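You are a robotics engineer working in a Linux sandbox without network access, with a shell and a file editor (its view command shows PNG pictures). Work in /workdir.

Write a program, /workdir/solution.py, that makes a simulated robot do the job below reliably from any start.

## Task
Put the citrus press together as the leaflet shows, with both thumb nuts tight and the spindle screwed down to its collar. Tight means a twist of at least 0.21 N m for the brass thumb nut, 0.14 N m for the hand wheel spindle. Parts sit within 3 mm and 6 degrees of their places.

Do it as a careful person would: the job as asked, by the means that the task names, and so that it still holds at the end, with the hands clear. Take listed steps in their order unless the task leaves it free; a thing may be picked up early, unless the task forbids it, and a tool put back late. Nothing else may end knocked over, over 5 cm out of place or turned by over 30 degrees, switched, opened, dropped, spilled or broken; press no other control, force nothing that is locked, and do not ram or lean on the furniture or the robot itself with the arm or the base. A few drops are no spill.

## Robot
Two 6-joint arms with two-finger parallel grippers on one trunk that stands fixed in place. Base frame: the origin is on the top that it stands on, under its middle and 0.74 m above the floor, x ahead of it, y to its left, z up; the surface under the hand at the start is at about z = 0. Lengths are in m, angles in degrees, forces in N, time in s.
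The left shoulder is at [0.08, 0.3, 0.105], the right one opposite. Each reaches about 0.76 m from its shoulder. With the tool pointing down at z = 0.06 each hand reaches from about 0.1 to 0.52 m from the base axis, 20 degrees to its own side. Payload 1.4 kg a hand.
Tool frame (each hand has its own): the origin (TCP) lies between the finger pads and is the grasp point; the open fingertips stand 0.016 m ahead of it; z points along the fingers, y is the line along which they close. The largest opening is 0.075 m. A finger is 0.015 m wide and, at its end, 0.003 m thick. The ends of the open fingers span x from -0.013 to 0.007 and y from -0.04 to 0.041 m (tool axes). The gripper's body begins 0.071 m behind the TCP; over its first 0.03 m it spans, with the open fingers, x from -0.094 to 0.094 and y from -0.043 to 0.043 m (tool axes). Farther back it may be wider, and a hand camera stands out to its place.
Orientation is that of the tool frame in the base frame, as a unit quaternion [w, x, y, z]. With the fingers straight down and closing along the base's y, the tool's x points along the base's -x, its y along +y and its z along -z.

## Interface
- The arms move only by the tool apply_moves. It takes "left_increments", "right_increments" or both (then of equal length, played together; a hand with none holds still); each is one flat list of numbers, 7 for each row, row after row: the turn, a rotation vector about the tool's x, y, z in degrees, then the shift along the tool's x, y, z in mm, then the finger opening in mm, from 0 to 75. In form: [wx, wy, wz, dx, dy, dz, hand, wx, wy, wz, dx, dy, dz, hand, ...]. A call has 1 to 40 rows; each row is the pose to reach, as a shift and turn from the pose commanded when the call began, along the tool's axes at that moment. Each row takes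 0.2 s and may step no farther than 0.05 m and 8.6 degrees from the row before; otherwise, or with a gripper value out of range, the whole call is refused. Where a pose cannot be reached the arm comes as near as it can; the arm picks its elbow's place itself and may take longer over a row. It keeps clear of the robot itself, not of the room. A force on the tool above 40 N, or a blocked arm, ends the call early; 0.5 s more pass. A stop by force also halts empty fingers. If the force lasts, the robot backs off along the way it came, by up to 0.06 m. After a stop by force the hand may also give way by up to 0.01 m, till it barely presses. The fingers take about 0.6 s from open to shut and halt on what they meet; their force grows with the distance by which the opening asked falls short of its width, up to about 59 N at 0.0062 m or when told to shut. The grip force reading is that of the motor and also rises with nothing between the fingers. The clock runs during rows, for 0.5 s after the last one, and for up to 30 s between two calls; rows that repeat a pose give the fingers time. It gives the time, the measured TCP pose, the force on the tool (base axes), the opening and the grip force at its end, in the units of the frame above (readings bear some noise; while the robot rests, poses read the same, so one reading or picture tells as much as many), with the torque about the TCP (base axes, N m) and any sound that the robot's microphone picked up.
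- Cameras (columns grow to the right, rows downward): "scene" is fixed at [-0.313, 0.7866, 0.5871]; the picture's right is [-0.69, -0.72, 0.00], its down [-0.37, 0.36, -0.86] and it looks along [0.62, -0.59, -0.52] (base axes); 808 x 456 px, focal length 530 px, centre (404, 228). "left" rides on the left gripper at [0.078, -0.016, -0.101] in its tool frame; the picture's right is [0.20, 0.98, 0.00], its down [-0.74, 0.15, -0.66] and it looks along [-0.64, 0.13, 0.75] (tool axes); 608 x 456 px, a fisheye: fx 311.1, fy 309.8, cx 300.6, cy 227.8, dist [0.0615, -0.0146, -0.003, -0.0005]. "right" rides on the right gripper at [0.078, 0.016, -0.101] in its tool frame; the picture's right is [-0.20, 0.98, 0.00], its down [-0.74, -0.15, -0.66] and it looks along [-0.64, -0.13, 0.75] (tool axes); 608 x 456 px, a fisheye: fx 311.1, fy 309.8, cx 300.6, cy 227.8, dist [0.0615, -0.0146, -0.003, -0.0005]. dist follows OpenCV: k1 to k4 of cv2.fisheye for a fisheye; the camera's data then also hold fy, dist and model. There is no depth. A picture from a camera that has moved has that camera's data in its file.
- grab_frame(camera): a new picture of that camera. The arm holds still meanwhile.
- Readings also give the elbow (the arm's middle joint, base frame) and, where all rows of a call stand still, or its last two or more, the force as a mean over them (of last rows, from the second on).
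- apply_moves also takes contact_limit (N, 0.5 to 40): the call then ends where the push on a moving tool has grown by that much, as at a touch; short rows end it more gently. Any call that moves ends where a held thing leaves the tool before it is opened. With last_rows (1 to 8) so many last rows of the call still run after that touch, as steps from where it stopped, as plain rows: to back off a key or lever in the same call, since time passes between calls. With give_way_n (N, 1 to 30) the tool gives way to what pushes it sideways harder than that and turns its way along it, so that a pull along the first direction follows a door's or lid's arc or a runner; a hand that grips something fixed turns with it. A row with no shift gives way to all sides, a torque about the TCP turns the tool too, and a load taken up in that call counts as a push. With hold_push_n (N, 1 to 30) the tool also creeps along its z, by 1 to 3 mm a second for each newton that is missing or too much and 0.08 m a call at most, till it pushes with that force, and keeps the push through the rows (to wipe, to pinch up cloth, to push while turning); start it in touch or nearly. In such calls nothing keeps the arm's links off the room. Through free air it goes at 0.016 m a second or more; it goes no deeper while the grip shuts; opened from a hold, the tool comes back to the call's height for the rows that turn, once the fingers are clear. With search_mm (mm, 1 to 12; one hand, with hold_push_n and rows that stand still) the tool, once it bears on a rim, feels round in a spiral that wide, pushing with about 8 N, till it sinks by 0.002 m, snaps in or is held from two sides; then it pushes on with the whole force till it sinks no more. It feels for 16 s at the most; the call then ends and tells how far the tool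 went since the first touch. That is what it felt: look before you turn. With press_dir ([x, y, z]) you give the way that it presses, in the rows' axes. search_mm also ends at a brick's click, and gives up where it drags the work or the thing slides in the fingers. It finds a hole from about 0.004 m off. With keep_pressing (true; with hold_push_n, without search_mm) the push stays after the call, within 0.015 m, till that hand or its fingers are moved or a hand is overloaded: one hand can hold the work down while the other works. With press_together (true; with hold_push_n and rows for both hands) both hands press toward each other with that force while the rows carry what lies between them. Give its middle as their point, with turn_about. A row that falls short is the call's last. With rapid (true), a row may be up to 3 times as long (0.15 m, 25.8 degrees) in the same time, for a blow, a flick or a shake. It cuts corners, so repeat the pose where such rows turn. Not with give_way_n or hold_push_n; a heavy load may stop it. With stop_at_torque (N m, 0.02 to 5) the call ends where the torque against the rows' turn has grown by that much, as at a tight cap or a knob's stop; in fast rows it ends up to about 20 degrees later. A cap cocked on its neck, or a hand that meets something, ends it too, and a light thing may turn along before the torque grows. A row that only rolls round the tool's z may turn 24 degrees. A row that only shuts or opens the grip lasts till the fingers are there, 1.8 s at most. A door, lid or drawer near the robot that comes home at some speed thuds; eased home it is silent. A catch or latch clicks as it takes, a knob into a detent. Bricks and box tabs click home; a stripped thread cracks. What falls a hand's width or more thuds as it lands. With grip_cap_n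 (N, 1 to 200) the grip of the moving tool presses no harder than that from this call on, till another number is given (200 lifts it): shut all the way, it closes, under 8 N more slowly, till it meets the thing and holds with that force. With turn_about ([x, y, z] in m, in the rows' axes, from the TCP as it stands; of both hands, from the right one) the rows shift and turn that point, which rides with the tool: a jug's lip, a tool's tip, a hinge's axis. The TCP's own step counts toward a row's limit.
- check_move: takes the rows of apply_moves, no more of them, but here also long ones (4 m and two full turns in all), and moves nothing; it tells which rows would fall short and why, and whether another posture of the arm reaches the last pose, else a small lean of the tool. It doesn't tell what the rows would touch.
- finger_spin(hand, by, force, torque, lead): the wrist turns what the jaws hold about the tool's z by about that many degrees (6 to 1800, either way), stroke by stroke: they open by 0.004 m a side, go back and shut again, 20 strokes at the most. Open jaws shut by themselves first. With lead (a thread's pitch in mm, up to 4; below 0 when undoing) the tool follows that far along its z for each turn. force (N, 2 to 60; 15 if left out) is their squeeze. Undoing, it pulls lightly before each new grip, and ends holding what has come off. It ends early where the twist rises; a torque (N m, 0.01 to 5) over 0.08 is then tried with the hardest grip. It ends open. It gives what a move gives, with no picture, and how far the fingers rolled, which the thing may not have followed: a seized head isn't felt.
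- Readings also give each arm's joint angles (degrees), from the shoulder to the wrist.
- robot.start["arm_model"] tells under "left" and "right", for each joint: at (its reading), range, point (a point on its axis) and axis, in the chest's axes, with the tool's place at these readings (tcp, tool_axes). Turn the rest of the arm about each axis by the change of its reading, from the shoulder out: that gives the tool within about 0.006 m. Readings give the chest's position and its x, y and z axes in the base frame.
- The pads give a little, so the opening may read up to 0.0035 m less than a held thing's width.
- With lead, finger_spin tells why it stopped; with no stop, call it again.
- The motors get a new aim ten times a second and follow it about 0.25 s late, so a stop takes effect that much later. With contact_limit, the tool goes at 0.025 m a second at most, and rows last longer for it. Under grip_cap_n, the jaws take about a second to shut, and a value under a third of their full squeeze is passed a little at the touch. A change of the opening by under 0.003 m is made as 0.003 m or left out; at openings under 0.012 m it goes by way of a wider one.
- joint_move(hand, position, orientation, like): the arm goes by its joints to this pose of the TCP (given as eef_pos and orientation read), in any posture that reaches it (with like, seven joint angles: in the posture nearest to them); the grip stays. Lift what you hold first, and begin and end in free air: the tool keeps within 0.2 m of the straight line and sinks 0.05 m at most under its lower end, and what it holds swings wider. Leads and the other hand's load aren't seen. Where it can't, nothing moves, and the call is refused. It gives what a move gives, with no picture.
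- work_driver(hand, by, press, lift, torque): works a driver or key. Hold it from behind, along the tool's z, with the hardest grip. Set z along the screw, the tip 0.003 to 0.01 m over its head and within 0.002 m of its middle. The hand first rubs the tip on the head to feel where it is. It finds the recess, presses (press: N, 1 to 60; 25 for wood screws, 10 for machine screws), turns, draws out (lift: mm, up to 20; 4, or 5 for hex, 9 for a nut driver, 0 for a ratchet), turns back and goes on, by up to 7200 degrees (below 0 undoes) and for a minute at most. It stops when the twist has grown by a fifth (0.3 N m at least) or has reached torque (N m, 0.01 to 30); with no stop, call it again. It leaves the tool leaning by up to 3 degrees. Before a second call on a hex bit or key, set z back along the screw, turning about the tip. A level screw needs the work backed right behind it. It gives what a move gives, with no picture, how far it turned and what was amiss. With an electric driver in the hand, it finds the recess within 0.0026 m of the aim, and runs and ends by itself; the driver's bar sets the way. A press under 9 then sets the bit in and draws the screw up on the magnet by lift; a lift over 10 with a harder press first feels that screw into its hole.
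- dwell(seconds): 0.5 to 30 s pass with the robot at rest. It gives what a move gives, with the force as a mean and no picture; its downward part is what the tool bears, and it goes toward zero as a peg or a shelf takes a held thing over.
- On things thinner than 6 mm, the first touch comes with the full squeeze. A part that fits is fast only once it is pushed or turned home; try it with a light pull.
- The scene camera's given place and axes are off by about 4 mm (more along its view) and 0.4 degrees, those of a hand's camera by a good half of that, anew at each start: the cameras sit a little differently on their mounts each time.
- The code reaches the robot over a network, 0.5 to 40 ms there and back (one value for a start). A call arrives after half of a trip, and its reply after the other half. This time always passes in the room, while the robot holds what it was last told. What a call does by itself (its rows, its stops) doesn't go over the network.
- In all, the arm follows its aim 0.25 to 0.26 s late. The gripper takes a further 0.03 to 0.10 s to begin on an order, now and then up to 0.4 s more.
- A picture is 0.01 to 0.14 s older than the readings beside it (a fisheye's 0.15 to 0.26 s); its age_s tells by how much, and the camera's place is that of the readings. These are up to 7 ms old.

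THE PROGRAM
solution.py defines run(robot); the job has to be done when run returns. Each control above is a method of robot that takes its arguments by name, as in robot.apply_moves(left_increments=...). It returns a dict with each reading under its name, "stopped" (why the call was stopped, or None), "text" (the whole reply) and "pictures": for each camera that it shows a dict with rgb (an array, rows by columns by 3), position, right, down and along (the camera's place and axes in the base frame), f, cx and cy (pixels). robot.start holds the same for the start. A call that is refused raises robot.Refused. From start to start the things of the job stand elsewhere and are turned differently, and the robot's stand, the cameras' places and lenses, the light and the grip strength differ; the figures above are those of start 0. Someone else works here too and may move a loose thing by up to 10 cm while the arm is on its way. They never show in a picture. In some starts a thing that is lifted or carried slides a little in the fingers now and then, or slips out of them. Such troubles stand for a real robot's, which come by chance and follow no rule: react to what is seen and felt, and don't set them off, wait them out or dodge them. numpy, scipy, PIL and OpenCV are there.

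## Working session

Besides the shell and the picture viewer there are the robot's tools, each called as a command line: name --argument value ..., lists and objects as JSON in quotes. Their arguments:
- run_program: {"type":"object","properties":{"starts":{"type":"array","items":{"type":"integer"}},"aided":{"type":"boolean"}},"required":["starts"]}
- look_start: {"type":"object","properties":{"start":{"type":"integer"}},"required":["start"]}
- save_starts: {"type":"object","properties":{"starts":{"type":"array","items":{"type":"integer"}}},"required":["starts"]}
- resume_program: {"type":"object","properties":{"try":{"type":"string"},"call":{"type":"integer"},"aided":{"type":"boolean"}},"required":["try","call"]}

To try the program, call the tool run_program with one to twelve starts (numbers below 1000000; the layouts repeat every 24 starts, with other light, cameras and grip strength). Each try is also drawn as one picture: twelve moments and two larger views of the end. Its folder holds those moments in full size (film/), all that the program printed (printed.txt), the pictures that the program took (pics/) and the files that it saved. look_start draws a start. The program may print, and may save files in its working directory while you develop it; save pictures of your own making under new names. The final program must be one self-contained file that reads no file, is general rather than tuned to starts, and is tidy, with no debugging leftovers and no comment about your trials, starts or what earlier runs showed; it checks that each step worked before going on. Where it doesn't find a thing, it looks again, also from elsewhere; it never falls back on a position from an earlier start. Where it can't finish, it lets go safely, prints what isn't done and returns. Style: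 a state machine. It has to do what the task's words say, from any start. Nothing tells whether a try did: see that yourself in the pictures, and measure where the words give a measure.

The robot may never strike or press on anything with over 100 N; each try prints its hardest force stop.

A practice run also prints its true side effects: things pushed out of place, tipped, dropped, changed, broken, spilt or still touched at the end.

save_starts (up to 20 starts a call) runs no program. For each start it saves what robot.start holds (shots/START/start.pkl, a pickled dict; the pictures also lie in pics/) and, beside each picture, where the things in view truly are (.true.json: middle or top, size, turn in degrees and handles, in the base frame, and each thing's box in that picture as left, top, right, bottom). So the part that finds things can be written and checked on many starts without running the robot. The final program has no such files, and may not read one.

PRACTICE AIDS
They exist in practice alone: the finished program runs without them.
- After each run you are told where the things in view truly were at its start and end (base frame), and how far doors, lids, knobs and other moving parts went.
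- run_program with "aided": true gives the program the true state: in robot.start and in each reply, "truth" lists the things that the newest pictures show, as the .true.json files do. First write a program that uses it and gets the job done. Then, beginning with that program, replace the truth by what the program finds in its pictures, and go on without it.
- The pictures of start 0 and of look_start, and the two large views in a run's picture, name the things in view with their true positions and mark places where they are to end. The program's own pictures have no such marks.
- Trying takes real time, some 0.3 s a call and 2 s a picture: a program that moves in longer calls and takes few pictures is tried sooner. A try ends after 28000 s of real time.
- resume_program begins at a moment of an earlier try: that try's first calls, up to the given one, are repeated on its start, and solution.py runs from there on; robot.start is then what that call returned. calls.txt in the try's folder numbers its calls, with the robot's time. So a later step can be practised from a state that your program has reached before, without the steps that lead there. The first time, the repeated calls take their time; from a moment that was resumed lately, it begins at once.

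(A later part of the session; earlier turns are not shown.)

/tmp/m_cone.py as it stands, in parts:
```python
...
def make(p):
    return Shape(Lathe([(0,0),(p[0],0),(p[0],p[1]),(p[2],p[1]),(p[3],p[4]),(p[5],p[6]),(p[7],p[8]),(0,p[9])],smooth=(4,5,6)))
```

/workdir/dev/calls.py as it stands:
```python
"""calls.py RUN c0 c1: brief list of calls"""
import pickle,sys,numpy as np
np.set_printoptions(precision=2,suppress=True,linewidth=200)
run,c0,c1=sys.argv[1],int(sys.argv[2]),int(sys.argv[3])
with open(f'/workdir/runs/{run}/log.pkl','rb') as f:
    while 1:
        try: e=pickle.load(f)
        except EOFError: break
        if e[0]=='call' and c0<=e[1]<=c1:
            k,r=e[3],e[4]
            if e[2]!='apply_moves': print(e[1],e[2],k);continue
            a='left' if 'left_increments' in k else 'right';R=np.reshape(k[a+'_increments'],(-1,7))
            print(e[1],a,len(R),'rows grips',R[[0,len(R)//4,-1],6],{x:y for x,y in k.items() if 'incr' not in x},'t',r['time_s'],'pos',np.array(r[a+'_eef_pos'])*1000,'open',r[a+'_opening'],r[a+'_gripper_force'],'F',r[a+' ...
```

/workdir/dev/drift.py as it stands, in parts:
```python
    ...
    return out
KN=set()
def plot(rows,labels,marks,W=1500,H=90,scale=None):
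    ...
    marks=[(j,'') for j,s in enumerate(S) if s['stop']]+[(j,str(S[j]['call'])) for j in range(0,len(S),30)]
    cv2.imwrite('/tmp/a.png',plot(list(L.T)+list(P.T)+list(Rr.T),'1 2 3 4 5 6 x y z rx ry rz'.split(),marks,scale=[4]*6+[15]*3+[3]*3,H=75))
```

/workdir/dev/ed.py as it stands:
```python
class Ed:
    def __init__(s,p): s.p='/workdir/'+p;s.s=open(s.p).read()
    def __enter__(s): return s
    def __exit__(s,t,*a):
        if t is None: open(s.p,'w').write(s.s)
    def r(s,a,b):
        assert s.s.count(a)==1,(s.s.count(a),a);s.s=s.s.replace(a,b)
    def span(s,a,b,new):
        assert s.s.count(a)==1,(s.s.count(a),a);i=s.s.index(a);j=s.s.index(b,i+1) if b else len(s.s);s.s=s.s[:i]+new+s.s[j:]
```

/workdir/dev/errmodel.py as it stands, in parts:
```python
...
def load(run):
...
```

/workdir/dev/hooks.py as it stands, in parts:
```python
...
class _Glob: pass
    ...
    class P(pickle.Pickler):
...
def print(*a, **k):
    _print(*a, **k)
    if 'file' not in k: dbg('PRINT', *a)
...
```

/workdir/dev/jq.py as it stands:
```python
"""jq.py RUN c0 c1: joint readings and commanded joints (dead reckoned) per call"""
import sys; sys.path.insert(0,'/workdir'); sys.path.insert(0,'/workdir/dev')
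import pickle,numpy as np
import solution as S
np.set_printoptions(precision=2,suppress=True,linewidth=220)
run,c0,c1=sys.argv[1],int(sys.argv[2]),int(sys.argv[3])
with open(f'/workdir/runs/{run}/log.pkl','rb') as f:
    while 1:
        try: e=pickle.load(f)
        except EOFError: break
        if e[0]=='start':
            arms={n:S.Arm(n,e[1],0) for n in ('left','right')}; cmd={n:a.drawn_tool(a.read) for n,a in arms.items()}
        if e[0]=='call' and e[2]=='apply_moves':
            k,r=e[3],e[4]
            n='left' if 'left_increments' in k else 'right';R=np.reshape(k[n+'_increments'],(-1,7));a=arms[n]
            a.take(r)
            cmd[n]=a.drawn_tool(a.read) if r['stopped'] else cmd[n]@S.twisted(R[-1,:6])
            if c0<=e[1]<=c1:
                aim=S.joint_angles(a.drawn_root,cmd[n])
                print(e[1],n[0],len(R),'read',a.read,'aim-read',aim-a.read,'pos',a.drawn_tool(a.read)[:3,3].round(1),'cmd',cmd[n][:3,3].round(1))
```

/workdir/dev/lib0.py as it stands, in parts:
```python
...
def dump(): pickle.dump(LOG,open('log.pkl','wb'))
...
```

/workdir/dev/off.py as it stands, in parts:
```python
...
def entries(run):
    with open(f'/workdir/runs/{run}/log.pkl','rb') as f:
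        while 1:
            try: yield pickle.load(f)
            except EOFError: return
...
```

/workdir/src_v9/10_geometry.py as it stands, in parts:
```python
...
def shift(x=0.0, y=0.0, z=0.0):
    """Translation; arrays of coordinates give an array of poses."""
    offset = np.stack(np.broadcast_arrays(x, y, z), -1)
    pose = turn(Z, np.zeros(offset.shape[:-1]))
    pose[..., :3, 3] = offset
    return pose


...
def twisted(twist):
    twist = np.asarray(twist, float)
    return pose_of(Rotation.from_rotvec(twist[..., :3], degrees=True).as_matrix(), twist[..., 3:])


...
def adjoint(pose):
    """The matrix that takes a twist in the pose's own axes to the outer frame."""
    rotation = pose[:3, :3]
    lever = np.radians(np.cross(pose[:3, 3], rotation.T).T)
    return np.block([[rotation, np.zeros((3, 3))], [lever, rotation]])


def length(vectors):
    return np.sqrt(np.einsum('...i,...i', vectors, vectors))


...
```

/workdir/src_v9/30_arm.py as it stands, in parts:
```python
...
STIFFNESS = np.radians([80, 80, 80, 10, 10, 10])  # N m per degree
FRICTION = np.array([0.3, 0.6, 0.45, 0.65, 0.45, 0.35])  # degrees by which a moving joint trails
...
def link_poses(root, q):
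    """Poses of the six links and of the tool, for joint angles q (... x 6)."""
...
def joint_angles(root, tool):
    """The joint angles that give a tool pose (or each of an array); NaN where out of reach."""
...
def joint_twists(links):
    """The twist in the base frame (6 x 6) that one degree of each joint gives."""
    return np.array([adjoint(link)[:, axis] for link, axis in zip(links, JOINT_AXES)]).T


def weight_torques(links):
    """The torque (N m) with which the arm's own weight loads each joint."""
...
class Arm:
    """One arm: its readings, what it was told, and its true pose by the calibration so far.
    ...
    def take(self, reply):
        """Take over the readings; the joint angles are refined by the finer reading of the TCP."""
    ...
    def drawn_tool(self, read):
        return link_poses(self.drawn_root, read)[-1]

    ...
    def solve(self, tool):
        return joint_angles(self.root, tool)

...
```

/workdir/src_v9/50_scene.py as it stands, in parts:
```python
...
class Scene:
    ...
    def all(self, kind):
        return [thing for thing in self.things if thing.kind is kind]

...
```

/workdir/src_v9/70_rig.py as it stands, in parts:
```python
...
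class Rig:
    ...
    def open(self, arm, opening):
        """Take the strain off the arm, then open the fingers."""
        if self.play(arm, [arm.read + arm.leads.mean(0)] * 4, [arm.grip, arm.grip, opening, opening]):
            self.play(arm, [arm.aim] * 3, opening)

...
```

```bash
cd /workdir; cat > dev/drift2.py <<'E'
"""collect arrival offsets of free moves over runs -> /tmp/off.pkl"""
exec(open('/workdir/dev/off.py').read())
import os
def collect(run):
    out={'left':[],'right':[]};state='';arms={};cmd={};load={'left':None,'right':None}
    for e in entries(run):
        if e[0]=='start':
            for n in out: arms[n]=Arm(n,e[1],0);cmd[n]=arms[n].drawn_tool(arms[n].read)
        if e[0]=='state': state=e[2]
        if e[0]=='call' and e[2]=='apply_moves':
            k,r=e[3],e[4];n='left' if 'left_increments' in k else 'right';a=arms[n];prev=a.read
            R=np.reshape(k[n+'_increments'],(-1,7));a.take(r)
            short=any('out of reach' in x for x in r);stop=bool(r['stopped'] or short)
            start=joint_angles(a.drawn_root,cmd[n]);path=joint_angles(a.drawn_root,cmd[n]@twisted(R[:,:6]))
            cmd[n]=a.drawn_tool(a.read) if stop else cmd[n]@twisted(R[-1,:6])
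            links=link_poses(a.drawn_root,a.read)
            out[n].append(dict(call=e[1],state=state,stop=stop,read=a.read,prev=prev,start=start,path=path,J=joint_twists(links),tool=links[-1],held=r[n+'_gripper_force']>5 and R[-1,6]<1,opts=[x for x in k if 'incre' not in x],wt=weight_torques(links)))
    return out
if __name__=='__main__':
    D={os.path.basename(p):collect(os.path.basename(p)) for p in sorted(glob.glob('/workdir/runs/01[89]_*'))}
    pickle.dump(D,open('/tmp/off.pkl','wb'));print({k:(len(v['left']),len(v['right'])) for k,v in D.items()})
E
python3 dev/drift2.py
cat > /tmp/d2.py <<'E'
exec(open('/workdir/dev/off.py').read())
D=pickle.load(open('/tmp/off.pkl','rb'))
FREE=('find_base','find_parts','search','reach','deliver','line_up','take_up','check','release','grasp','finish','recover')
def arrival(s):
    p=s['path']
    if len(p)<3 or s['stop'] or s['state'] not in FREE or not np.isfinite(p).all(): return None
    if np.abs(p[-1]-p[-2]).max()>0.05: # lead
        if np.abs(p[-2]-p[-3]).max()>0.02: return None
        way=np.sign(p[-2]-p[-1])*(np.abs(p[-2]-p[-1])>.05);return 'lead',way,p[-2]-s['read'],np.abs(s['read']-s['prev'])>0.1
    if len(p)<6: return None
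    d=p[-1]-p[-5];return 'follow',np.sign(d),p[-1]-s['read'],(np.abs(d)>1.5)
if __name__=='__main__':
  for kind in ('lead','follow'):
    for early in (True,False):
        rows=[(a[1],a[2],a[3]) for r in D.values() for S in r.values() for i,s in enumerate(S) if (a:=arrival(s)) and a[0]==kind and not s['held'] and (i<40)==early]
        W,O,M=map(np.array,zip(*rows));print(kind,'early' if early else 'late',len(rows))
        for j in range(6):
            m=M[:,j]&(W[:,j]!=0);A=np.c_[W[m,j],np.ones(m.sum())];c=np.linalg.lstsq(A,O[m,j],rcond=None)[0];r=O[m,j]-A@c
            print('   j',j+1,m.sum(),'f %.2f mean %.2f sd %.2f mad %.2f'%(*c,r.std(),1.48*np.median(np.abs(r))))
E
python3 /tmp/d2.py
```

```text
{'018_start24': (317, 184), '018_start25': (503, 50), '018_start26': (77, 87), '018_start27': (281, 336), '018_start28': (436, 83), '018_start29': (59, 35), '018_start30': (176, 26), '018_start31': (287, 228), '018_start32': (369, 79), '018_start33': (217, 84), '018_start34': (207, 313), '018_start41': (479, 70), '019_start36': (423, 34), '019_start37': (238, 193), '019_start38': (417, 39), '019_start39': (415, 77), '019_start40': (370, 111), '019_start42': (128, 57), '019_start43': (160, 347), '019_start44': (455, 34), '019_start45': (213, 256), '019_start46': (221, 316), '019_start47': (300, 180), '019_start59': (286, 237)}
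lead early 222
   j 1 165 f 0.37 mean -0.04 sd 0.29 mad 0.14
   j 2 192 f 0.70 mean -0.02 sd 0.34 mad 0.27
   j 3 194 f 0.61 mean -0.14 sd 0.46 mad 0.26
   j 4 200 f 0.71 mean -0.03 sd 0.31 mad 0.21
   j 5 151 f 0.55 mean 0.00 sd 0.21 mad 0.21
   j 6 162 f 0.37 mean 0.04 sd 0.26 mad 0.21
lead late 1290
   j 1 844 f 0.42 mean -0.05 sd 0.33 mad 0.19
   j 2 1078 f 0.82 mean -0.05 sd 0.59 mad 0.35
   j 3 1146 f 0.66 mean -0.16 sd 1.08 mad 0.37
   j 4 1167 f 0.78 mean 0.04 sd 0.90 mad 0.37
   j 5 885 f 0.56 mean -0.03 sd 0.45 mad 0.23
   j 6 951 f 0.41 mean 0.09 sd 0.46 mad 0.28
follow early 1009
   j 1 901 f 0.24 mean 0.00 sd 0.30 mad 0.19
   j 2 709 f 0.50 mean 0.03 sd 0.37 mad 0.30
   j 3 759 f 0.45 mean -0.01 sd 0.62 mad 0.39
   j 4 628 f 0.60 mean -0.04 sd 0.42 mad 0.34
   j 5 842 f 0.51 mean 0.01 sd 0.33 mad 0.21
   j 6 872 f 0.41 mean 0.01 sd 0.31 mad 0.23
follow late 656
   j 1 568 f 0.24 mean -0.06 sd 0.46 mad 0.27
   j 2 446 f 0.52 mean 0.09 sd 0.50 mad 0.41
   j 3 488 f 0.44 mean -0.08 sd 0.87 mad 0.45
   j 4 426 f 0.58 mean 0.02 sd 0.58 mad 0.40
   j 5 531 f 0.51 mean -0.02 sd 0.41 mad 0.23
   j 6 534 f 0.36 mean 0.00 sd 0.43 mad 0.31
```

```bash
cd /workdir; cat > /tmp/d3.py <<'E'
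exec(open('/tmp/d2.py').read().split("if __name__")[0])
F={'lead':np.array([.39,.75,.62,.74,.55,.39]),'follow':np.array([.24,.5,.45,.6,.5,.4])}
SIG=np.array([.15,.25,.25,.25,.2,.2])
def evaluate(make):
    res={'lead':[],'follow':[],'first':[],'j3':[]}
    for run,r in D.items():
        for S in r.values():
            L=make();last=None
            for s in S:
                if s['stop']: L.stop(s);continue
                a=arrival(s)
                if not a: L.idle(s);continue
                kind,way,lag,m=a;m=m&(way!=0);o=lag-way*F[kind]
                e=(o-L.predict(s))*m;Jt=adjoint(shift(*-s['tool'][:3,3]))@s['J']
                if m.sum()>=4:
                    res[kind].append(length((Jt@e)[3:]))
                    if kind=='lead' and last=='follow': res['first'].append(res[kind][-1])
                    res['j3'].append(abs(e[2]))
                L.update(s,kind,o,m);last=kind
    return ' | '.join('%s %.2f %.2f %.2f %.1f'%(k,np.sqrt(np.mean(np.square(v))),*np.percentile(v,[50,90,99])) for k,v in res.items())
class None_:
    def stop(s,x): pass
    def idle(s,x): pass
    def predict(s,x): return np.zeros(6)
    def update(s,*a): pass
class Joint(None_):
    def __init__(s): s.m=np.zeros(6)
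    def predict(s,x): return s.m
    def update(s,x,kind,o,m):
        if kind=='lead': s.m=np.clip(s.m+.6*np.clip(.7*(o-s.m),-.3,.3)*m,-2.5,2.5)
class Cart(None_):
    def __init__(s,g=.4,gf=.3,clip=2.,reset=True): s.d=np.zeros(6);s.g={'lead':g,'follow':gf};s.clip=clip;s.reset=reset
    def stop(s,x):
        if s.reset: s.d*=0
    def predict(s,x): return np.linalg.solve(x['J'],s.d)
    def update(s,x,kind,o,m):
        e=(o-s.predict(x))*m;t=adjoint(shift(*-x['tool'][:3,3]))@x['J']@e
        s.d+=x['J']@e*s.g[kind]*min(1,s.clip/max(length(t[3:]),4*length(t[:3]),1e-6))
class KF(None_):
    def __init__(s,qr=.03,qp=.15,w=0.,big=3,fs=1.5): s.q=np.r_[[qr]*3,[qp]*3];s.w=w;s.big=big;s.fs=fs;s.d=np.zeros(7);s.P=np.diag(np.r_[s.q*3,1e-3]**2);s.held=False
    def stop(s,x):
        s.d[:6]=0;s.P[:6]=0;s.P[:,:6]=0;s.P[:6,:6]=x['J']@np.diag(FRICTION*.3)**2@x['J'].T
    def H(s,x):
        Jt=adjoint(shift(*-x['tool'][:3,3]))@x['J']
        if x['held']!=s.held:
            s.held=x['held'];s.d[6]=0;s.P[6]=0;s.P[:,6]=0;s.P[6,6]=(s.w*s.held)**2+1e-9
        return np.c_[np.linalg.inv(x['J']),np.degrees(Jt[5])/1000/STIFFNESS]
    def predict(s,x): return s.H(x)@s.d
    def update(s,x,kind,o,m):
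        R=adjoint(shift(*x['tool'][:3,3]))*s.q;s.P[:6,:6]+=R@R.T
        H=s.H(x);e=o-H@s.d;sig=np.where(m,SIG*(s.fs if kind=='follow' else 1),99)
        Sx=H@s.P@H.T+np.diag(sig**2);z=np.sqrt(e@np.linalg.solve(Sx,e))
        K=s.P@H.T@np.linalg.inv(Sx);s.d+=K@e*min(1,s.big/z);s.P-=K@H@s.P
print('none ',evaluate(None_));print('joint',evaluate(Joint))
for g,gf,c in ((.3,0,2),(.3,.2,3),(.4,.3,4),(.5,.2,4),(.5,.4,6),(.3,.3,8)): print('cart',g,gf,c,evaluate(lambda:Cart(g,gf,c)))
for a in ((.03,.15,0),(.06,.3,0),(.1,.6,0),(.2,1,0),(.03,.15,1),(.06,.3,1),(.1,.6,1)): print('kf',a,evaluate(lambda:KF(*a)))
E
python3 /tmp/d3.py
```

```text
none  lead 6.23 2.78 8.35 23.3 | follow 3.90 2.08 5.62 13.4 | first 4.29 2.63 6.35 11.9 | j3 0.82 0.25 0.96 3.5
joint lead 5.18 2.28 5.93 19.8 | follow 4.11 2.20 6.18 14.5 | first 3.91 2.34 5.61 12.6 | j3 0.70 0.21 0.82 2.5
cart 0.3 0 2 lead 5.28 2.46 6.41 21.2 | follow 3.91 2.17 6.02 13.1 | first 3.85 2.37 5.85 10.8 | j3 0.71 0.23 0.87 2.5
cart 0.3 0.2 3 lead 5.12 2.33 6.20 19.8 | follow 3.83 2.23 5.83 13.2 | first 3.74 2.28 5.76 11.1 | j3 0.70 0.23 0.84 2.3
cart 0.4 0.3 4 lead 4.89 2.26 5.92 18.7 | follow 3.93 2.36 5.96 13.1 | first 3.71 2.30 5.70 11.8 | j3 0.69 0.23 0.86 2.4
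cart 0.5 0.2 4 lead 4.83 2.28 5.91 17.9 | follow 3.95 2.27 5.89 13.3 | first 3.78 2.32 5.82 12.2 | j3 0.69 0.23 0.85 2.4
cart 0.5 0.4 6 lead 4.62 2.20 5.52 17.0 | follow 4.15 2.49 5.96 12.9 | first 3.60 2.26 5.35 12.1 | j3 0.69 0.23 0.88 2.4
cart 0.3 0.3 8 lead 4.68 2.23 5.53 17.0 | follow 3.96 2.36 5.73 12.4 | first 3.56 2.27 5.32 10.2 | j3 0.68 0.23 0.85 2.3
kf (0.03, 0.15, 0) lead 5.27 2.32 6.56 18.8 | follow 3.52 2.16 5.17 11.3 | first 3.67 2.29 5.45 10.5 | j3 0.61 0.23 0.81 2.1
kf (0.06, 0.3, 0) lead 5.05 2.36 6.09 17.6 | follow 3.65 2.27 5.50 10.8 | first 3.65 2.36 5.58 10.2 | j3 0.63 0.24 0.84 2.2
kf (0.1, 0.6, 0) lead 4.86 2.28 5.91 16.9 | follow 3.84 2.40 5.88 11.2 | first 3.68 2.29 5.73 10.3 | j3 0.66 0.25 0.90 2.5
kf (0.2, 1, 0) lead 4.64 2.27 5.48 16.4 | follow 4.10 2.51 6.07 12.2 | first 3.64 2.27 5.29 9.7 | j3 0.69 0.26 0.95 2.6
kf (0.03, 0.15, 1) lead 4.71 1.91 4.75 18.6 | follow 3.25 1.99 4.65 10.5 | first 2.97 1.88 4.20 8.7 | j3 0.58 0.20 0.75 2.1
kf (0.06, 0.3, 1) lead 4.55 1.92 4.62 18.0 | follow 3.32 2.10 4.84 9.6 | first 2.94 1.95 4.14 8.1 | j3 0.59 0.21 0.78 2.1
kf (0.1, 0.6, 1) lead 4.45 1.98 4.63 16.9 | follow 3.45 2.22 4.97 10.1 | first 2.95 1.98 4.17 8.3 | j3 0.62 0.23 0.85 2.4
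```

```bash
cd /workdir; cat > /tmp/d4.py <<'E'
exec(open('/tmp/d3.py').read().split("print('none ")[0])
exec(open('/workdir/dev/drift.py').read().split("if __name__")[0].split("KN=set()")[1])
rows=[];labels=[]
W=1500;H=44;ims=[]
for run,r in D.items():
  for n,S in r.items():
    if len(S)<190 or not run.startswith('019'): continue
    L=KF(.06,.3,1);im=np.full((H+12,W,3),255,np.uint8);cv2.line(im,(0,H//2+6),(W,H//2+6),(200,200,200));cv2.line(im,(0,0),(W,0),(0,0,0))
    for i,s in enumerate(S):
        x=int(s['call']*2)
        if s['stop']: L.stop(s);cv2.line(im,(x,0),(x,H+12),(0,0,0));continue
        a=arrival(s)
        if not a: continue
        kind,way,lag,m=a;m=m&(way!=0);L.update(s,kind,lag-way*F[kind],m)
        t=(adjoint(shift(*-s['tool'][:3,3]))@L.d[:6])[3:]
        for v,c in zip(t,((0,0,255),(0,160,0),(255,0,0))): cv2.circle(im,(x,int(np.clip(H//2+6-v*2.5,0,H+11))),1,c,-1)
    cv2.putText(im,run[4:]+n[0],(W-90,12),0,.4,(0,0,0));ims.append(im)
cv2.imwrite('/tmp/a.png',np.vstack(ims))
E
python3 /tmp/d4.py
```

```text
(no output)
```

View /tmp/a.png

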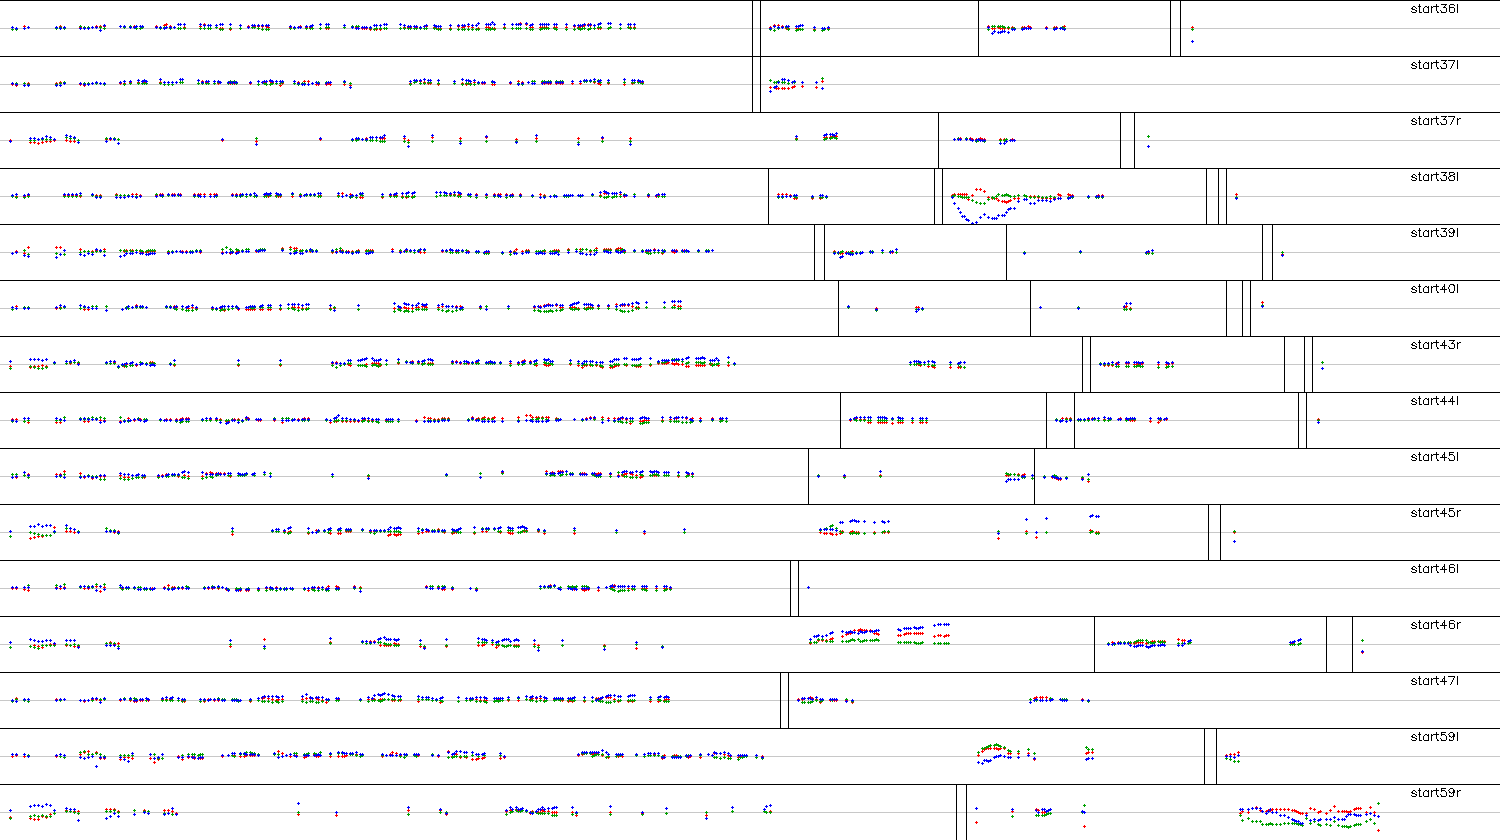

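```bash
cd /workdir; python3 - <<'E'
exec(open('dev/ed.py').read())
with Ed('dev/drift2.py') as e:
    e.r("            links=link_poses(a.drawn_root,a.read)\n","""            if r['stopped']:
                o='left' if n=='right' else 'right';arms[o].take(r);cmd[o]=arms[o].drawn_tool(arms[o].read)
            links=link_poses(a.drawn_root,a.read)
""")
E
python3 dev/drift2.py >/dev/null; python3 /tmp/d4.py; python3 /tmp/d3.py; python3 dev/calls.py 019_start38 464 478; python3 dev/jq.py 019_start38 464 490
```

```text
none  lead 5.80 2.60 7.34 20.7 | follow 3.37 1.96 4.79 10.0 | first 3.90 2.49 5.57 10.8 | j3 0.67 0.24 0.77 2.1
joint lead 5.09 2.20 5.39 19.5 | follow 3.81 2.11 5.45 12.0 | first 3.85 2.26 5.20 15.0 | j3 0.65 0.20 0.72 2.0
cart 0.3 0 2 lead 5.22 2.42 6.06 21.2 | follow 3.60 2.08 5.50 11.2 | first 3.74 2.32 5.58 11.2 | j3 0.68 0.22 0.80 2.4
cart 0.3 0.2 3 lead 5.09 2.30 5.95 19.8 | follow 3.65 2.20 5.64 12.2 | first 3.68 2.26 5.49 11.0 | j3 0.68 0.22 0.82 2.3
cart 0.4 0.3 4 lead 4.87 2.23 5.72 18.7 | follow 3.77 2.32 5.84 12.5 | first 3.65 2.28 5.59 10.6 | j3 0.68 0.23 0.85 2.3
cart 0.5 0.2 4 lead 4.80 2.26 5.86 17.9 | follow 3.77 2.22 5.68 12.7 | first 3.72 2.28 5.74 11.1 | j3 0.67 0.23 0.83 2.3
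cart 0.5 0.4 6 lead 4.59 2.20 5.34 17.0 | follow 4.00 2.47 5.93 12.0 | first 3.52 2.25 5.09 11.1 | j3 0.68 0.23 0.88 2.3
cart 0.3 0.3 8 lead 4.65 2.20 5.41 17.0 | follow 3.79 2.32 5.68 12.2 | first 3.48 2.26 5.11 10.2 | j3 0.67 0.22 0.84 2.3
kf (0.03, 0.15, 0) lead 5.25 2.29 6.34 18.6 | follow 3.33 2.10 5.01 9.3 | first 3.60 2.24 5.44 10.4 | j3 0.60 0.23 0.80 2.2
kf (0.06, 0.3, 0) lead 5.06 2.33 6.03 17.2 | follow 3.51 2.23 5.39 10.0 | first 3.61 2.33 5.45 10.4 | j3 0.62 0.24 0.84 2.3
kf (0.1, 0.6, 0) lead 4.87 2.28 5.89 16.9 | follow 3.72 2.37 5.72 10.4 | first 3.66 2.28 5.58 10.0 | j3 0.66 0.26 0.90 2.5
kf (0.2, 1, 0) lead 4.63 2.27 5.46 16.4 | follow 4.00 2.48 5.94 11.5 | first 3.61 2.27 5.24 9.7 | j3 0.69 0.26 0.94 2.5
kf (0.03, 0.15, 1) lead 4.70 1.87 4.66 18.6 | follow 3.05 1.95 4.52 8.8 | first 2.89 1.84 4.05 8.4 | j3 0.57 0.20 0.73 2.1
kf (0.06, 0.3, 1) lead 4.57 1.92 4.48 18.0 | follow 3.17 2.07 4.76 8.9 | first 2.89 1.94 4.08 8.4 | j3 0.58 0.21 0.78 2.2
kf (0.1, 0.6, 1) lead 4.45 1.98 4.56 16.9 | follow 3.33 2.20 4.91 9.5 | first 2.92 1.98 4.11 7.8 | j3 0.62 0.23 0.84 2.3
464 left 27 rows grips [49. 49. 49.] {} t 1299.4 pos [316.9 187.4 259. ] open 0.0493 0.0 F [0.0, 0.1, 0.9]  []
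465 left 13 rows grips [49. 49. 49.] {} t 1302.5 pos [315.3 180.7 253.1] open 0.0493 0.1 F [1.0, 1.5, -2.5]  []
466 left 3 rows grips [0. 0. 0.] {'grip_cap_n': 200} t 1303.8 pos [315.4 180.7 253.1] open 0.0265 57.3 F [-0.1, 1.1, -0.6]  []
467 left 27 rows grips [0. 0. 0.] {'stop_at_torque': 0.84} t 1311.7 pos [317.6 185.2 257.4] open 0.0262 56.2 F [-1.0, 0.1, -0.5] stopped in row 17 (left hand): the torque grew by the amount asked; th []
468 left 11 rows grips [ 0. 49. 49.] {} t 1314.6 pos [314.5 180.5 253.5] open 0.0491 0.1 F [-0.5, 0.8, -1.2]  []
469 grab_frame {'camera': 'left'}
470 left 3 rows grips [0. 0. 0.] {'grip_cap_n': 200} t 1316.0 pos [314.6 180.2 253.4] open 0.0262 58.0 F [-0.7, 1.2, 0.8]  []
471 left 27 rows grips [0. 0. 0.] {'stop_at_torque': 0.84} t 1317.7 pos [314.8 181.5 254.1] open 0.0264 57.7 F [0.4, -0.4, 0.1] stopped in row 4 (left hand): the torque grew by the amount asked; the []
472 left 6 rows grips [ 0. 49. 49.] {} t 1319.6 pos [314.6 181.  253. ] open 0.0493 0.0 F [-1.2, 1.0, -1.4]  []
473 grab_frame {'camera': 'left'}
474 left 5 rows grips [49. 49. 49.] {} t 1321.1 pos [321.4 186.2 285.7] open 0.0493 0.0 F [0.3, 1.1, -2.0]  []
475 grab_frame {'camera': 'left'}
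476 left 22 rows grips [24.5 24.5 24.5] {} t 1327.3 pos [430.3 -44.5 124.1] open 0.0243 0.0 F [-1.7, 0.2, 0.8]  []
477 left 7 rows grips [24.5 24.5 24.5] {} t 1329.2 pos [468.5 -45.9 131.3] open 0.0243 0.1 F [-15.7, 7.0, -4.4]  []
478 grab_frame {'camera': 'left'}
464 l 27 read [-29.05 -28.19 106.85  51.04  11.13  -7.59] aim-read [-0.11 -0.46  0.52 -0.71 -0.41  0.45] pos [316.9 187.4 259. ] cmd [316.6 186.  259.4]
465 l 13 read [-44.21  -8.91  89.62  79.93  46.29 -65.4 ] aim-read [-0.09 -0.13 -0.06  0.11 -0.13 -0.01] pos [315.3 180.7 253.1] cmd [314.5 180.4 253.7]
466 l 3 read [-44.2   -8.87  89.59  79.95  46.31 -65.39] aim-read [-0.1  -0.17 -0.03  0.09 -0.15 -0.01] pos [315.4 180.7 253.1] cmd [314.5 180.4 253.7]
467 l 27 read [-35.48 -24.72 104.23  55.04  25.71 -23.89] aim-read [-0.  0.  0. -0.  0. -0.] pos [317.6 185.2 257.4] cmd [317.6 185.2 257.4]
468 l 11 read [-44.26  -8.99  89.52  80.11  46.12 -65.5 ] aim-read [ 0.02  0.05 -0.14  0.1  -0.07  0.05] pos [314.5 180.5 253.5] cmd [314.5 180.4 253.8]
470 l 3 read [-44.28  -8.97  89.52  80.09  46.1  -65.6 ] aim-read [ 0.04  0.03 -0.14  0.12 -0.06  0.16] pos [314.6 180.2 253.4] cmd [314.5 180.4 253.8]
471 l 27 read [-43.44 -12.4   92.87  74.67  44.29 -58.61] aim-read [ 0. -0.  0.  0.  0.  0.] pos [314.8 181.5 254.1] cmd [314.8 181.5 254.1]
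472 l 6 read [-44.05  -8.94  89.5   80.13  45.88 -65.2 ] aim-read [-0.13  0.13 -0.27  0.22  0.13 -0.24] pos [314.6 181.  253. ] cmd [314.7 180.5 253.8]
474 l 5 read [-42.26  -5.57  78.59  86.14  45.67 -62.7 ] aim-read [ 0.05 -0.02 -0.24 -0.15 -0.32  0.08] pos [321.4 186.2 285.7] cmd [321.7 185.3 286.6]
476 l 22 read [-32.12  38.16  61.44  54.21 -43.1   35.9 ] aim-read [ 0.13  1.04 -0.55 -0.18 -0.44  0.43] pos [430.3 -44.5 124.1] cmd [432.9 -45.8 119.2]
477 l 7 read [-29.89  49.8   39.65  65.14 -44.3   39.31] aim-read [ 0.08  1.32  0.03  0.04 -0.04 -0.08] pos [468.5 -45.9 131.3] cmd [469.1 -45.5 119.5]
479 l 7 read [-29.75  49.41  34.91  68.6  -44.88  40.  ] aim-read [ 0.08  4.1   0.83 -0.36  0.07 -0.01] pos [467.3 -45.  156.9] cmd [469.3 -45.1 116.6]
480 l 13 read [-29.42  51.23  34.62  68.8  -44.4   40.1 ] aim-read [-0.23  2.46  1.28 -0.78 -0.37 -0.1 ] pos [471.4 -42.4 141.4] cmd [469.9 -45.1 114.4]
481 l 9 read [-29.44  51.56  35.51  68.04 -44.82  39.99] aim-read [-0.33  2.31  0.56 -0.22 -0.1   0.01] pos [471.2 -43.7 135.3] cmd [469.2 -46.3 112.3]
482 l 8 read [-29.47  51.52  35.3   68.39 -44.69  40.  ] aim-read [-0.41  2.52  0.88 -0.53 -0.2   0.01] pos [470.6 -43.3 136.1] cmd [468.2 -46.9 110.1]
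483 l 8 read [-29.49  51.63  36.01  67.9  -44.89  40.1 ] aim-read [-0.49  2.6   0.35 -0.16 -0.03 -0.09] pos [470.3 -43.9 132.3] cmd [467.6 -47.6 107.7]
484 l 18 read [-29.95  50.73  57.56  49.54 -44.61  39.89] aim-read [-0.15  1.03  0.02 -0.44 -0.24  0.07] pos [466.3 -45.8  43. ] cmd [465.3 -47.4  34.5]
486 l 12 read [-29.4   51.4   35.23  68.34 -45.1   39.89] aim-read [-0.52  2.85  0.86 -0.26 -0.14  0.03] pos [470.4 -43.7 138.3] cmd [466.9 -47.5 109.1]
488 l 17 read [-37.57  10.69  91.2   14.3  -21.89 112.9 ] aim-read [-0.22 -0.82  0.28 -0.67  0.34  0.48] pos [478.7 -53.  280.7] cmd [476.5 -52.9 288.8]
490 l 8 read [-65.04  24.98  50.12  48.73  26.    95.69] aim-read [-0.23  0.67 -0.45  0.35  0.4  -0.39] pos [ 383.3 -128.6  355.3] cmd [ 383.  -130.7  351.6]
```

View /tmp/a.png

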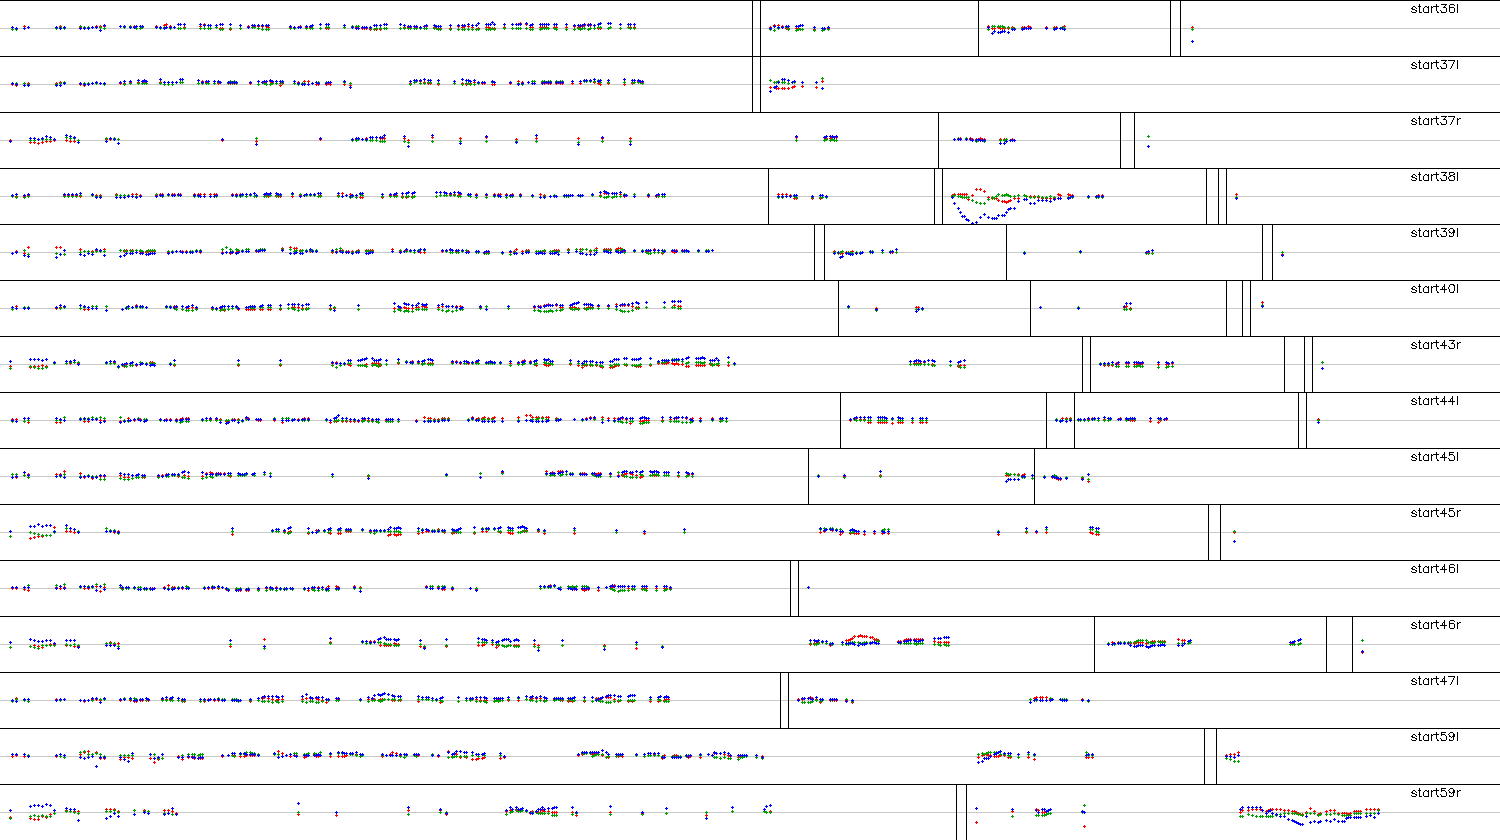

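```bash
cd /workdir; cat runs/019_start38/printed.txt; awk -F'[][ ]' '$2>=474 && $2<=512' runs/019_start38/dbg.txt | cut -c1-170; python3 dev/calls.py 019_start38 476 500 | cut -c1-150; cat dev/see.py
```

```text
Looking again for the spindle.
Looking again for the spindle.
The press is put together.
time 1768 cpu 104 left []
[474 1321s] check cpu 87
[475 1321s]     see 475 l nut:0.57
[475 1321s]     see 475 l leaf:0.42 yoke:0.63 nut:0.59 slee:0.93 slee:0.91 crad:0.39 funn:0.54 dome:0.54
[475 1321s]   sits rise 0.4 aside 0.3 tilt 0.3 [([321, 190, 236], -46.0, 0), ([320, 334, 236], 179.0, 0)]
[475 1321s]   sits rise 0.4 aside 0.3 tilt 0.3 [([321, 190, 236], -46.0, 0), ([320, 334, 236], 179.0, 0)]
[475 1321s] choose cpu 87
[475 1321s] reach spindle left tilt 90 w 15.5 relay cpu 88
[478 1329s]     see 478 l spin:0.52
[478 1329s]     see 478 l peg :0.79
[485 1345s]     see 485 l spin:0.16
[485 1345s]     see 485 l spin:0.24
[485 1345s]     see 485 l spin:0.42
[485 1345s]     see 485 l peg :0.69
[487 1349s]     see 487 l spin:0.11
[487 1349s]     see 487 l spin:0.20
[487 1349s]     see 487 l spin:0.28
[487 1349s]     see 487 l peg :0.82
[487 1349s] PRINT Looking again for the spindle.
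[487 1349s] search cpu 89
[493 1358s] choose cpu 92
[493 1358s] reach spindle left tilt 90 w 15.5 relay cpu 93
[495 1364s]     see 495 l spin:0.56
[495 1364s]     see 495 l 
[500 1374s]     see 500 l spin:0.58
[500 1374s]     see 500 l peg :0.74
[505 1382s] grasp cpu 93
[506 1383s]   gripped spindle 15.3 of 15.5
[507 1386s] deliver cpu 93
[508 1386s]     see 508 l spin:0.49
[508 1386s]     see 508 l spin:0.49
[508 1386s]     see 508 l spin:0.49
[508 1386s]     see 508 l spin:0.48
[508 1386s]     see 508 l 
[508 1386s]   in hand True [-0.6 -0.7  0.5 -1.1 -0.6  1.7]
[509 1389s] set_down cpu 93
[510 1393s] release cpu 93
[512 1397s] choose cpu 93
[512 1397s] reach spindle left tilt 60 w 48  cpu 94
476 left 22 rows grips [24.5 24.5 24.5] {} t 1327.3 pos [430.3 -44.5 124.1] open 0.0243 0.0 F [-1.7, 0.2, 0.8]  []
477 left 7 rows grips [24.5 24.5 24.5] {} t 1329.2 pos [468.5 -45.9 131.3] open 0.0243 0.1 F [-15.7, 7.0, -4.4]  []
478 grab_frame {'camera': 'left'}
479 left 7 rows grips [24.5 24.5 24.5] {} t 1331.3 pos [467.3 -45.  156.9] open 0.0243 0.2 F [-27.6, 12.5, -7.9]  []
480 left 13 rows grips [24.5 24.5 24.5] {} t 1334.4 pos [471.4 -42.4 141.4] open 0.0243 0.1 F [-21.4, 9.8, -4.3]  []
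481 left 9 rows grips [24.5 24.5 24.5] {} t 1336.7 pos [471.2 -43.7 135.3] open 0.0243 0.0 F [-9.7, 4.8, 0.5]  []
482 left 8 rows grips [24.5 24.5 24.5] {} t 1338.8 pos [470.6 -43.3 136.1] open 0.0243 0.1 F [-19.4, 9.0, -3.0]  []
483 left 8 rows grips [24.5 24.5 24.5] {} t 1341.0 pos [470.3 -43.9 132.3] open 0.0243 0.0 F [-17.3, 8.7, -4.2]  []
484 left 18 rows grips [24.5 35.5 35.5] {} t 1345.3 pos [466.3 -45.8  43. ] open 0.0354 0.0 F [-18.3, 7.3, -1.8]  []
485 grab_frame {'camera': 'left'}
486 left 12 rows grips [35.5 35.5 35.5] {} t 1348.6 pos [470.4 -43.7 138.3] open 0.0354 0.1 F [-7.5, 4.6, 0.4]  []
487 grab_frame {'camera': 'left'}
488 left 17 rows grips [75. 75. 75.] {} t 1353.3 pos [478.7 -53.  280.7] open 0.075 0.0 F [3.2, -1.1, 1.5]  []
489 grab_frame {'camera': 'left'}
490 left 8 rows grips [75. 75. 75.] {} t 1355.9 pos [ 383.3 -128.6  355.3] open 0.075 0.1 F [-1.3, 7.5, -5.8]  []
491 grab_frame {'camera': 'left'}
492 left 6 rows grips [75. 75. 75.] {} t 1358.1 pos [363.3 -91.1 306.8] open 0.075 0.2 F [0.3, 2.3, -0.2]  []
493 grab_frame {'camera': 'left'}
494 left 18 rows grips [24.5 24.5 24.5] {} t 1364.1 pos [476.6 -97.9 114.6] open 0.0247 0.2 F [-7.1, 4.5, -2.5]  []
495 grab_frame {'camera': 'left'}
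496 left 7 rows grips [24.5 24.5 24.5] {} t 1366.2 pos [482.7 -95.7 120.4] open 0.0247 0.0 F [1.7, -2.0, 1.4]  []
497 left 6 rows grips [24.5 24.5 24.5] {} t 1368.0 pos [481.8 -94.8 118. ] open 0.0247 0.1 F [9.7, -6.5, 3.0]  []
498 left 6 rows grips [24.5 24.5 24.5] {} t 1369.8 pos [484.7 -95.6 123. ] open 0.0247 0.1 F [5.3, -3.4, 3.7]  []
499 left 16 rows grips [24.5 35.5 35.5] {} t 1373.7 pos [481.9 -93.3  43.9] open 0.0357 0.0 F [-0.3, -0.7, -1.0]  []
500 grab_frame {'camera': 'left'}
"""see.py RUN call[:zoom] ... -> /tmp/a.png : pictures with the scene (after measuring) drawn in"""
exec(open('/workdir/dev/off.py').read())
run=sys.argv[1];want={int(a.split(':')[0]):a.split(':')[1:] for a in sys.argv[2:]};ims=[]
for e in entries(run):
    if e[0]=='start': st=e[1]
    if e[0]=='view' and e[1] in want:
        sc,v=snap(e,st);o=sc.measure(v);z=want[e[1]]
        print(e[1],v.arm.name,{t.name:(round(float(s.agreement),2),s.count) for t,s in o.items()})
        if z:
            th=[t for t in sc.known() if t.name.startswith(z[0])];held=[t for t in th if isinstance(t.holder,Arm)]
            u=[v.lens.pixels(carry(inverse(v.camera())@t.world(),[t.kind.shape.middle]))[0] for t in held or th]
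            u=min(u,key=lambda u:length(u-v.lens.centre));k=int(z[1]) if len(z)>1 else 4
            im=overlay(sc,v,k,flip=False);x,y=(u*k).astype(int);x=np.clip(x,300,im.shape[1]-300);y=np.clip(y,225,im.shape[0]-225)
            im=cv2.rotate(im[y-225:y+225,x-300:x+300],cv2.ROTATE_180)
        else: im=overlay(sc,v,1)
        ims.append(cv2.putText(im.copy(),str(e[1]),(5,20),0,.6,(0,255,255),2))
grid(ims,2 if len(ims)>1 else 1)
```

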